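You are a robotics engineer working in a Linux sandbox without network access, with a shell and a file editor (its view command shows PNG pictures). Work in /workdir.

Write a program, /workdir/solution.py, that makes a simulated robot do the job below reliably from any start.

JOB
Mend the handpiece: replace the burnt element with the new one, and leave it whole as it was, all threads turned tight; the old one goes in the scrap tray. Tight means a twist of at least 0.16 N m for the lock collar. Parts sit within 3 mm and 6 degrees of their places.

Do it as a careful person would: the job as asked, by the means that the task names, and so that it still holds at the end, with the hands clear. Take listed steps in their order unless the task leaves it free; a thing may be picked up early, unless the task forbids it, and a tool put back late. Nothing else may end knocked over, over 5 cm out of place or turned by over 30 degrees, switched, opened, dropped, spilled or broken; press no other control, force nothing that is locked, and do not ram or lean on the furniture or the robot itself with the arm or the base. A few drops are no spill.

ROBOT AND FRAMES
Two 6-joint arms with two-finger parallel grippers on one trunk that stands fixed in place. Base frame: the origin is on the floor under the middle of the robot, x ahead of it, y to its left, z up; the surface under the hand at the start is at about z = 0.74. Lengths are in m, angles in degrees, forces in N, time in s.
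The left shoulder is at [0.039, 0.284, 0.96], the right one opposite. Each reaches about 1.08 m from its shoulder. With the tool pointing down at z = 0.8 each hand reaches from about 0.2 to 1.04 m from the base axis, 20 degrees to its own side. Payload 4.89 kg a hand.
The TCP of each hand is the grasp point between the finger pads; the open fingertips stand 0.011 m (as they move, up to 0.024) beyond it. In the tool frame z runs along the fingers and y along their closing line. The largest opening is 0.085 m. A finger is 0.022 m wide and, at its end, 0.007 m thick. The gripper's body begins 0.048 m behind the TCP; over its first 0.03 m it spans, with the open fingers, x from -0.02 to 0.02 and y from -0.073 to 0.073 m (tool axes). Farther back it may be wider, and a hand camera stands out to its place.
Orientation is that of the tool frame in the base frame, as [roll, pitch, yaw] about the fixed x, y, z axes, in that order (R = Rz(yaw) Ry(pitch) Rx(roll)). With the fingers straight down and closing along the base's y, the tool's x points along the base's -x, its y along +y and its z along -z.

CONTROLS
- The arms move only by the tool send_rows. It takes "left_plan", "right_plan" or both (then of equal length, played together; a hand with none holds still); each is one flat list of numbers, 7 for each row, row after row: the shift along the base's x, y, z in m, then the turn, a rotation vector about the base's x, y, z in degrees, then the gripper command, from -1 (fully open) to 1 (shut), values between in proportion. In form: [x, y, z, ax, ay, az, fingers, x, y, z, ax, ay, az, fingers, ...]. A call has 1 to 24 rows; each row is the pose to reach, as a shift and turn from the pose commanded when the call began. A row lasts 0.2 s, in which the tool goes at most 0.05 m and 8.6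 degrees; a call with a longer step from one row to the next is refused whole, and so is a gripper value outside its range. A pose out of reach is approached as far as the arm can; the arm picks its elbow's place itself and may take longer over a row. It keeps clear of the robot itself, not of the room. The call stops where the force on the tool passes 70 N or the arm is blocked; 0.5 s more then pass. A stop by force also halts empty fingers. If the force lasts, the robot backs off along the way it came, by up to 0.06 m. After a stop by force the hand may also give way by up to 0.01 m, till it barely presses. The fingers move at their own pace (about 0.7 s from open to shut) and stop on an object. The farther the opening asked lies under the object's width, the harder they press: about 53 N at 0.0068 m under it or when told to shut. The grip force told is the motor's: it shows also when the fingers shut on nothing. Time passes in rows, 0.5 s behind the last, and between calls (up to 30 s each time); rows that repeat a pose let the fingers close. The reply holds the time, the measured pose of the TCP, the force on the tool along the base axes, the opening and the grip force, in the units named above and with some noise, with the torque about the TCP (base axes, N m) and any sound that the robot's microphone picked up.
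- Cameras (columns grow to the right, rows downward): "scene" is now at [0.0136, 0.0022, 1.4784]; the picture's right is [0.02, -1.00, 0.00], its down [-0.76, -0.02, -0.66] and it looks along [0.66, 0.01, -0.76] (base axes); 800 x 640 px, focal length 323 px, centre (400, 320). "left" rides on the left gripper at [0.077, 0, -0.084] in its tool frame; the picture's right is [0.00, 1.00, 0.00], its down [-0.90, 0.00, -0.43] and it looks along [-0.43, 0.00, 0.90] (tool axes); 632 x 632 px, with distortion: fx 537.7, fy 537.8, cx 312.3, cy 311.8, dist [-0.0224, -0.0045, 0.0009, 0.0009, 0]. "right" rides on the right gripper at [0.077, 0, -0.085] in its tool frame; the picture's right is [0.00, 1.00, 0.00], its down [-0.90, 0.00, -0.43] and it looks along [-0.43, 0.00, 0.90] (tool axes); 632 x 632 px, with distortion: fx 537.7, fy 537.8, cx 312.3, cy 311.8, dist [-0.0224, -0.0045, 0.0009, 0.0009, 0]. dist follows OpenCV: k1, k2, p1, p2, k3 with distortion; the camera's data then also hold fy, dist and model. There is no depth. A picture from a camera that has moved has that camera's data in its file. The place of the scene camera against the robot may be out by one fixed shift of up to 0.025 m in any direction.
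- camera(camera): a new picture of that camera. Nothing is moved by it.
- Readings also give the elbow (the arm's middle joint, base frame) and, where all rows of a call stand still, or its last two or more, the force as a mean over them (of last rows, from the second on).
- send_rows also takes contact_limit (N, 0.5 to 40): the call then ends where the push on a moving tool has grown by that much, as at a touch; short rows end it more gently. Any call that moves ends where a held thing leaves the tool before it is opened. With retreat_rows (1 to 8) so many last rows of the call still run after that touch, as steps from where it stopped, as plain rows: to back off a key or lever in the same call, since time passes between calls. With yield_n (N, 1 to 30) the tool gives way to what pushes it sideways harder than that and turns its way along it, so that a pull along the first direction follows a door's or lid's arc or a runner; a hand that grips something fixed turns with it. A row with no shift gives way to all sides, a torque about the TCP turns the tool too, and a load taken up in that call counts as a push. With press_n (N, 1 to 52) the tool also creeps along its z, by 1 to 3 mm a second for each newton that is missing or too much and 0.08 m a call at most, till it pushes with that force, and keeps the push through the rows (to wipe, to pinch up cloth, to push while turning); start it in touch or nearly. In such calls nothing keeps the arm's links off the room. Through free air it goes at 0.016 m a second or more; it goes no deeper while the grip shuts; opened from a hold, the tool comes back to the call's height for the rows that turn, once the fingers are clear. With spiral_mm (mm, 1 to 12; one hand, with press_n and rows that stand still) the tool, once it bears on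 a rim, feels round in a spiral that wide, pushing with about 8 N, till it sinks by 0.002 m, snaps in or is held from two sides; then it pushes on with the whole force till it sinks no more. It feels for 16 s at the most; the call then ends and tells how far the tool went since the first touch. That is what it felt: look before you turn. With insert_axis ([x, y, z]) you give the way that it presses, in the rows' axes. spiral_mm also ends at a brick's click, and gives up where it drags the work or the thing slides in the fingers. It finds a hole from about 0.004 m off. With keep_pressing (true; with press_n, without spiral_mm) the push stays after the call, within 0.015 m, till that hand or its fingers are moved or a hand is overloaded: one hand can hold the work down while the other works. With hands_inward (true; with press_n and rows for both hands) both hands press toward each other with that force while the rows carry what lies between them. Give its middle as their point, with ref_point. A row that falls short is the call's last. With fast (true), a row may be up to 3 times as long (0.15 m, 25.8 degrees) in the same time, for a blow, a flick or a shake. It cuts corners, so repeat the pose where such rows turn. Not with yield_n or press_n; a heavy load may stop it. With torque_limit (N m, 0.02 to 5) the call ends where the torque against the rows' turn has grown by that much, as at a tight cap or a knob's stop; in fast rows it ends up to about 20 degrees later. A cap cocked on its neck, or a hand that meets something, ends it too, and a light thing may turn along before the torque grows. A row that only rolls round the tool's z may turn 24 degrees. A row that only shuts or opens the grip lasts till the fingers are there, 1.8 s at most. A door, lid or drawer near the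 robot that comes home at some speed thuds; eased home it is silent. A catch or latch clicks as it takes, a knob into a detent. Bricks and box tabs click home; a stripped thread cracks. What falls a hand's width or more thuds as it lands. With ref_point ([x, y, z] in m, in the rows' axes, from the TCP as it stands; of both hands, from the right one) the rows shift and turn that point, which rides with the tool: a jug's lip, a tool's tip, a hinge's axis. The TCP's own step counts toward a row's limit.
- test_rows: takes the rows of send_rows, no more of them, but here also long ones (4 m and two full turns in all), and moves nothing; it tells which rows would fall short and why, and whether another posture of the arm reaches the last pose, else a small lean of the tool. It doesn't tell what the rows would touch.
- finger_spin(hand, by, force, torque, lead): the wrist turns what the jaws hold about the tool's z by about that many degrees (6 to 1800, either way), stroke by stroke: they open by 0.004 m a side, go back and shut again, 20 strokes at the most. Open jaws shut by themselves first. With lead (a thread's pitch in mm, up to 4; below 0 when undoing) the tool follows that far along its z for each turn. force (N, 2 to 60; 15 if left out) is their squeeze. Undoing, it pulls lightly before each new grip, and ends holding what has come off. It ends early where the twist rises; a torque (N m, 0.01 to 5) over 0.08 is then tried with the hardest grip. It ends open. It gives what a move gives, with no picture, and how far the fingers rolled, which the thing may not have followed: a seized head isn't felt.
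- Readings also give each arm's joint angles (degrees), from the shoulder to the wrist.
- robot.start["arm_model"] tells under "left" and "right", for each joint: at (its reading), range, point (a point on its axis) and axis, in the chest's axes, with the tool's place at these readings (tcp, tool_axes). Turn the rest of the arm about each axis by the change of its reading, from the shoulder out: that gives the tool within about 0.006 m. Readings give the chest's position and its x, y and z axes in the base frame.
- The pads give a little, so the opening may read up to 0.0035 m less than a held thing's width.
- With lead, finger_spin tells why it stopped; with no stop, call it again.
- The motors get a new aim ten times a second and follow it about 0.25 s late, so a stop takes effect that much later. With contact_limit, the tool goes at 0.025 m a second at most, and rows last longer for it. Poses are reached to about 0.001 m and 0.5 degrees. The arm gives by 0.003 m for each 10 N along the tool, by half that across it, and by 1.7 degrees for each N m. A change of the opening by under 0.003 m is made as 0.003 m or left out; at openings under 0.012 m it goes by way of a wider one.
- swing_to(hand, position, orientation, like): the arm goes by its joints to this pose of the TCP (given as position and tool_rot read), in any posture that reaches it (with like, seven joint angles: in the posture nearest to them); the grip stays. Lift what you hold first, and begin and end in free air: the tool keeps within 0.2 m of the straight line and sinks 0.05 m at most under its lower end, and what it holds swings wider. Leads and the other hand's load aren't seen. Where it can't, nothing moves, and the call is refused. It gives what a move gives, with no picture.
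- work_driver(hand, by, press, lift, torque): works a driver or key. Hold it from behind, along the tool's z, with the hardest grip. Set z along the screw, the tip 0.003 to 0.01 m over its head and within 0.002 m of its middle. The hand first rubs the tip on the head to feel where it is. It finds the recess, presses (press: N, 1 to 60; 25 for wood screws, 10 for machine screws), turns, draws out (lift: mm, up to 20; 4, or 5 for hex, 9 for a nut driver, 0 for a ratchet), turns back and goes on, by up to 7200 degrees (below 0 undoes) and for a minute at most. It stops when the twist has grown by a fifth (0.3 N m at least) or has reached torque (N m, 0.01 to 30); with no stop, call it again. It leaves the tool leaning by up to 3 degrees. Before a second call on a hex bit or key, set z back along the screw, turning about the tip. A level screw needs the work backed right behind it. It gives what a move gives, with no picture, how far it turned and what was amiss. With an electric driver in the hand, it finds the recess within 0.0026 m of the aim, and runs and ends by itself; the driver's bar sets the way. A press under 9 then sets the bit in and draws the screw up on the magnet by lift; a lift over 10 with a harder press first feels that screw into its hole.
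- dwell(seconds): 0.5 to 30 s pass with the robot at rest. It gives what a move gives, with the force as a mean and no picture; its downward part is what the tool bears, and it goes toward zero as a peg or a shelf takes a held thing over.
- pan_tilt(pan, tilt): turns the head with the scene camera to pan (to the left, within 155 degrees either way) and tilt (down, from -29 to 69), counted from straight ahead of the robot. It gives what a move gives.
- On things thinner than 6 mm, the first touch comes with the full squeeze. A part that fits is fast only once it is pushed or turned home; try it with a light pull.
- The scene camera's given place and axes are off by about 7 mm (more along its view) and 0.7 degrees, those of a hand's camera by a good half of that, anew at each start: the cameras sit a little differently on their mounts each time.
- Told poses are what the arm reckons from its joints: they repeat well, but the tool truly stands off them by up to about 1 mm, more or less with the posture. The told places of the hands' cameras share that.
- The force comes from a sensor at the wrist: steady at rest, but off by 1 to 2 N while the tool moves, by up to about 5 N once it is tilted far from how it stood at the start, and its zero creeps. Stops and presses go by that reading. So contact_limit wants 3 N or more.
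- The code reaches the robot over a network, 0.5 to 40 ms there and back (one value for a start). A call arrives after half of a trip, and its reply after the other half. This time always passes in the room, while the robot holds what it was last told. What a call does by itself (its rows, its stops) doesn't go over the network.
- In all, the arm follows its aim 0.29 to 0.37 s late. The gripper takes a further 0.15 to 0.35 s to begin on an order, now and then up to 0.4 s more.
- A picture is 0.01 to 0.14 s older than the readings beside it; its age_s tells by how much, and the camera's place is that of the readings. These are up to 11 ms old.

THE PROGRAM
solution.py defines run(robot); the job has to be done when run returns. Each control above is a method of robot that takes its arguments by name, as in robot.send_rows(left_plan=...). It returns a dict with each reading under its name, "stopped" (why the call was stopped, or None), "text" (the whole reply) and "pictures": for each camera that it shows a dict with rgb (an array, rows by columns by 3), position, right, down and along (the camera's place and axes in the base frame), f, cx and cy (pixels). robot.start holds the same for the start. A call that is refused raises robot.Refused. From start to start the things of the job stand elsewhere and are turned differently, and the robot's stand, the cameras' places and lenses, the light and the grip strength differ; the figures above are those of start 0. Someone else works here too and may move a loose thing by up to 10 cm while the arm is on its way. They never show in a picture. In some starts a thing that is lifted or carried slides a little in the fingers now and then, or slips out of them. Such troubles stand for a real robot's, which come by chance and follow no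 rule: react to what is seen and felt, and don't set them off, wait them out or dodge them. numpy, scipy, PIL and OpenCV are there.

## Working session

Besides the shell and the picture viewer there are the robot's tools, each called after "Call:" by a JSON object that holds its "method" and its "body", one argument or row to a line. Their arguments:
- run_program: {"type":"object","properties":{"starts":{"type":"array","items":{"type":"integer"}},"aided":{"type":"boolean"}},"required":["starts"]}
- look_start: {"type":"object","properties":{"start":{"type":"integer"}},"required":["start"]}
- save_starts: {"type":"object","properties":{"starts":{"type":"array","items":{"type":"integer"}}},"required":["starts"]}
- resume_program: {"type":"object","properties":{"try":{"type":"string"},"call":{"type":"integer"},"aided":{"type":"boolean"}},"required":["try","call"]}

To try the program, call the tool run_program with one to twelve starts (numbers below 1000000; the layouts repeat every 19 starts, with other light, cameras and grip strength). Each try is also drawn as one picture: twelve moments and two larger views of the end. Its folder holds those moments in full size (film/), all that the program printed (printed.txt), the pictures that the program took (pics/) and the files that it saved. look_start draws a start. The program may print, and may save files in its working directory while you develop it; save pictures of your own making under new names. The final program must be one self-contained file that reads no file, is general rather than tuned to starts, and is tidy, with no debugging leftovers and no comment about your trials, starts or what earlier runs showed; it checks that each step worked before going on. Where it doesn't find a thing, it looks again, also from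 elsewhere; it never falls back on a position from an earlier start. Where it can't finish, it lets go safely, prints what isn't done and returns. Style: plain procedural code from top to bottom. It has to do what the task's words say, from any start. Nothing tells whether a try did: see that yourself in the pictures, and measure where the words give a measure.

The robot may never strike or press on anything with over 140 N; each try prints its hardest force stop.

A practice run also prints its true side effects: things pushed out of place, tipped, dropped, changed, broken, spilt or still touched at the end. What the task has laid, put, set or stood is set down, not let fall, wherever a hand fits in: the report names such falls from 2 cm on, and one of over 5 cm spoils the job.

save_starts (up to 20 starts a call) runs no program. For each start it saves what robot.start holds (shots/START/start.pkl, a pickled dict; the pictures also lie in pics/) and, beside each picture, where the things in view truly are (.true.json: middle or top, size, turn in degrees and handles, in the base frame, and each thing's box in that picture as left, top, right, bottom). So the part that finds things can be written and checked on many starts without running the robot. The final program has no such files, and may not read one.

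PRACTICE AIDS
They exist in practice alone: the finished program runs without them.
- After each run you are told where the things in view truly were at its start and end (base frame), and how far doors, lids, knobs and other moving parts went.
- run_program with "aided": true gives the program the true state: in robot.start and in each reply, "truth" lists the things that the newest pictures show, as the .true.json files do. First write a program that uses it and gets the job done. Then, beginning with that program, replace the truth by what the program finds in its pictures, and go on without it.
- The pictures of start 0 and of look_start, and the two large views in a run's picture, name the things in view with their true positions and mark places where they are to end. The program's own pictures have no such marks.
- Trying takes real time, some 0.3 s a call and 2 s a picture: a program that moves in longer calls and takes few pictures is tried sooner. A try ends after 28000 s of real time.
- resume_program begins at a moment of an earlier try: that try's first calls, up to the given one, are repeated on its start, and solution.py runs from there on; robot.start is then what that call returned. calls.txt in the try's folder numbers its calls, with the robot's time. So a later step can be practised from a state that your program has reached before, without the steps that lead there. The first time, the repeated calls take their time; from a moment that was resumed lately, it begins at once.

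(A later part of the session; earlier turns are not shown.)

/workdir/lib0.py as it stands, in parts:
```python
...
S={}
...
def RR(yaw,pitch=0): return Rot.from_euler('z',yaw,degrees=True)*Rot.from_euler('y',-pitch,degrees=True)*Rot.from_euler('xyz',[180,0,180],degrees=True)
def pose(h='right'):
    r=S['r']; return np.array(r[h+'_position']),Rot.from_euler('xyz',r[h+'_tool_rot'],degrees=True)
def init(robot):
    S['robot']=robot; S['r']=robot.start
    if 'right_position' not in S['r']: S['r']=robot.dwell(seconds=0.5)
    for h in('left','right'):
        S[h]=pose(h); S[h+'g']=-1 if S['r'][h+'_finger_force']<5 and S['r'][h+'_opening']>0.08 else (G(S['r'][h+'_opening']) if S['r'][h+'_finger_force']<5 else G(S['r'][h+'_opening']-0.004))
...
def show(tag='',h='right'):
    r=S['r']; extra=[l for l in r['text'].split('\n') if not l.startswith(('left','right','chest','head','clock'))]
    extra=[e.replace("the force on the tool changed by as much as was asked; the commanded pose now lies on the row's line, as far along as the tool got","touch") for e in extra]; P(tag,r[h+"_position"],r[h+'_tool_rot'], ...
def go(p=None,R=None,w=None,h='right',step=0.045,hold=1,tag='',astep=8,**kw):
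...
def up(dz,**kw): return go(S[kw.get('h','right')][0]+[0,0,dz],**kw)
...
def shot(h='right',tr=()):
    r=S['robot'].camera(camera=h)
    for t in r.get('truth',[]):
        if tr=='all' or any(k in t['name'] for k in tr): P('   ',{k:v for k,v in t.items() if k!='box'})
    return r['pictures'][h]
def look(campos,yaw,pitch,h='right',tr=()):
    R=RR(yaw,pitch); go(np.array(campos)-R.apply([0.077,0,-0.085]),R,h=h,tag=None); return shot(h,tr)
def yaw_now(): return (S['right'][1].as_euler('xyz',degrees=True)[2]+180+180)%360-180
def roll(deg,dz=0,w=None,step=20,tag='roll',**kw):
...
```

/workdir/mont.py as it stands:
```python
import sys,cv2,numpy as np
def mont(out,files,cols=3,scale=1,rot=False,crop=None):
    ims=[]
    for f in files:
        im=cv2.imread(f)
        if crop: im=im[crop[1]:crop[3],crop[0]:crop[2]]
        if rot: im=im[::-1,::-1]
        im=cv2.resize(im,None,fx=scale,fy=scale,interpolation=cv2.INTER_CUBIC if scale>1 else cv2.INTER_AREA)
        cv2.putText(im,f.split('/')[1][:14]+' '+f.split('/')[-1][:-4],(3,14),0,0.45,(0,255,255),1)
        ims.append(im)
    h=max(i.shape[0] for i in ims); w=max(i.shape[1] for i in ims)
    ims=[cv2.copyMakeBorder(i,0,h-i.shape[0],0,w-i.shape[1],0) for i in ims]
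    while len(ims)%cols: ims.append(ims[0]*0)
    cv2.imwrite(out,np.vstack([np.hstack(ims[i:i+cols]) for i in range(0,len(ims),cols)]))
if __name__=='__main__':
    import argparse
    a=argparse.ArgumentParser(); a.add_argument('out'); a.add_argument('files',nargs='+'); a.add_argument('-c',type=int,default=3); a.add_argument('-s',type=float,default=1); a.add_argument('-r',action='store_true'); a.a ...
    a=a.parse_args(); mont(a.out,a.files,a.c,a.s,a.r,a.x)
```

Call:
{"method": "resume_program", "body": {
  "try": "009_start0",
  "call": 92,
  "aided": true
}}

```text
start 0: the program ran to its end; ended at 201 s after 38 calls; force stops 0; side effects: heater old is still touched; picture: runs/010_start0/film.png
truly, at the start (base frame, m): steel barrel middle [0.588, -0.088, 0.902], turned -94.0 degrees; new element middle [0.546, -0.228, 0.779], turned -92.0 degrees; lock collar middle [0.588, -0.088, 0.865], turned -94.0 degrees; air nozzle middle [0.588, -0.088, 0.948], turned -94.0 degrees; scrap tray top [0.578, 0.107, 0.744], turned -91.0 degrees
truly, at the end (base frame, m): mica sleeve middle [0.38, -0.051, 0.765], turned -94.0 degrees; guide ring middle [0.45, 0.05, 0.746], turned -94.0 degrees; steel barrel middle [0.45, -0.16, 0.778], turned -94.0 degrees; new element middle [0.546, -0.228, 0.779], turned -92.0 degrees; lock collar middle [0.45, -0.02, 0.749], turned -44.0 degrees; air nozzle middle [0.45, -0.088, 0.76], turned -94.0 degrees; burnt element middle [0.588, -0.088, 0.939], turned -94.0 degrees; scrap tray top [0.578, 0.107, 0.744], turned -91.0 degrees; clamped handle middle [0.588, -0.088, 0.802], turned -94.0 degrees; scrap tray middle [0.578, 0.107, 0.754], turned -91.0 degrees; spares tray middle [0.576, -0.279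, 0.75], turned -92.0 degrees; handpiece leaflet middle [0.871, -0.305, 0.873], turned -97.0 degrees; screen cloth middle [0.627, 0.41, 0.761], its own corners [[0.73, 0.411, 0.746], [0.693, 0.433, 0.741], [0.547, 0.484, 0.741], [0.634, 0.306, 0.747]], 24% lying open
 [0.5875, -0.0882, 0.9403] [179.7, -0.1, -89.9] F [0.1, -0.2, -0.8] T [0.03, 0.01, 0.01] o 0.0192 15.5
 [0.5876, -0.0882, 0.9428] [179.7, -0.1, -89.9] F [0.2, -0.1, -1.5] T [0.01, 0.04, 0.0] o 0.0192 15.5
 [0.5875, -0.0882, 0.9466] [180.0, -0.1, -89.9] F [-0.3, -0.8, -1.1] T [0.11, -0.05, 0.0] o 0.0192 15.7
    {'name': 'guide ring', 'centre': [0.587, -0.088, 0.956], 'size': [0.019, 0.019, 0.012], 'yaw': -94.0, 'tilt': 1, 'foot_top_z': [0.95, 0.962]}
set [0.4496, 0.0503, 0.7662] [179.7, 0.3, -89.9] F [0.4, -0.2, -0.6] T [0.05, 0.04, 0.03] o 0.0192 15.8 stopped in row 7 (right hand): touch
    {'name': 'guide ring', 'centre': [0.45, 0.05, 0.746], 'size': [0.019, 0.019, 0.012], 'yaw': -94.0, 'tilt': 0, 'foot_top_z': [0.74, 0.752]}
 [0.5877, -0.0884, 0.9143] [179.7, 0.3, -89.9] F [0.0, -0.4, -0.3] T [0.04, 0.01, 0.01] o 0.0192 15.8
 [0.5878, -0.0883, 0.9171] [179.7, 0.3, -89.9] F [-0.3, 0.0, -0.8] T [0.01, -0.05, 0.0] o 0.0192 16.1
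 [0.5877, -0.0882, 0.9199] [179.7, 0.3, -89.9] F [-1.0, -0.5, -0.6] T [0.07, -0.14, -0.01] o 0.0192 15.8
    {'name': 'mica sleeve', 'centre': [0.588, -0.088, 0.965], 'size': [0.019, 0.019, 0.05], 'yaw': -94.0, 'tilt': 0, 'foot_top_z': [0.94, 0.99]}
set [0.3801, -0.0504, 0.7903] [179.8, 0.0, -90.0] F [0.1, -0.3, -0.1] T [0.07, -0.03, 0.02] o 0.0192 15.0 stopped in row 7 (right hand): touch
    {'name': 'mica sleeve', 'centre': [0.38, -0.051, 0.765], 'size': [0.019, 0.019, 0.05], 'yaw': -94.0, 'tilt': 0, 'foot_top_z': [0.74, 0.79]}
 [0.5881, -0.0882, 0.9148] [179.8, 0.0, -90.0] F [-1.0, -0.4, 0.1] T [0.06, -0.15, 0.02] o 0.0132 52.5
 [0.5881, -0.0882, 0.9148] [179.8, 0.0, -90.0] F [-0.4, -0.1, -5.8] T [0.05, -0.13, 0.03] o 0.0132 52.6
 [0.5881, -0.0881, 0.9189] [179.8, 0.0, -90.0] F [-0.2, -0.2, -0.5] T [0.04, -0.03, 0.01] o 0.0132 52.7 heard: pop
 [0.5881, -0.088, 0.9209] [179.8, 0.0, -90.0] F [-0.2, 0.1, -1.0] T [-0.01, -0.02, 0.01] o 0.0132 52.5
 [0.588, -0.0879, 0.9228] [179.8, 0.0, -90.0] F [-0.1, -0.5, -0.9] T [0.09, -0.01, 0.01] o 0.0132 53.3
 [0.588, -0.0878, 0.9249] [179.8, 0.0, -90.0] F [-0.2, 0.0, -1.1] T [0.0, -0.03, 0.0] o 0.0132 52.1
 [0.5878, -0.0878, 0.9653] [179.8, 0.0, -90.0] F [0.8, -0.7, -1.5] T [0.11, 0.12, 0.0] o 0.0132 52.3
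    {'name': 'burnt element', 'centre': [0.588, -0.088, 0.939], 'size': [0.016, 0.016, 0.07], 'yaw': -94.0, 'tilt': 0, 'foot_top_z': [0.904, 0.974]}
```

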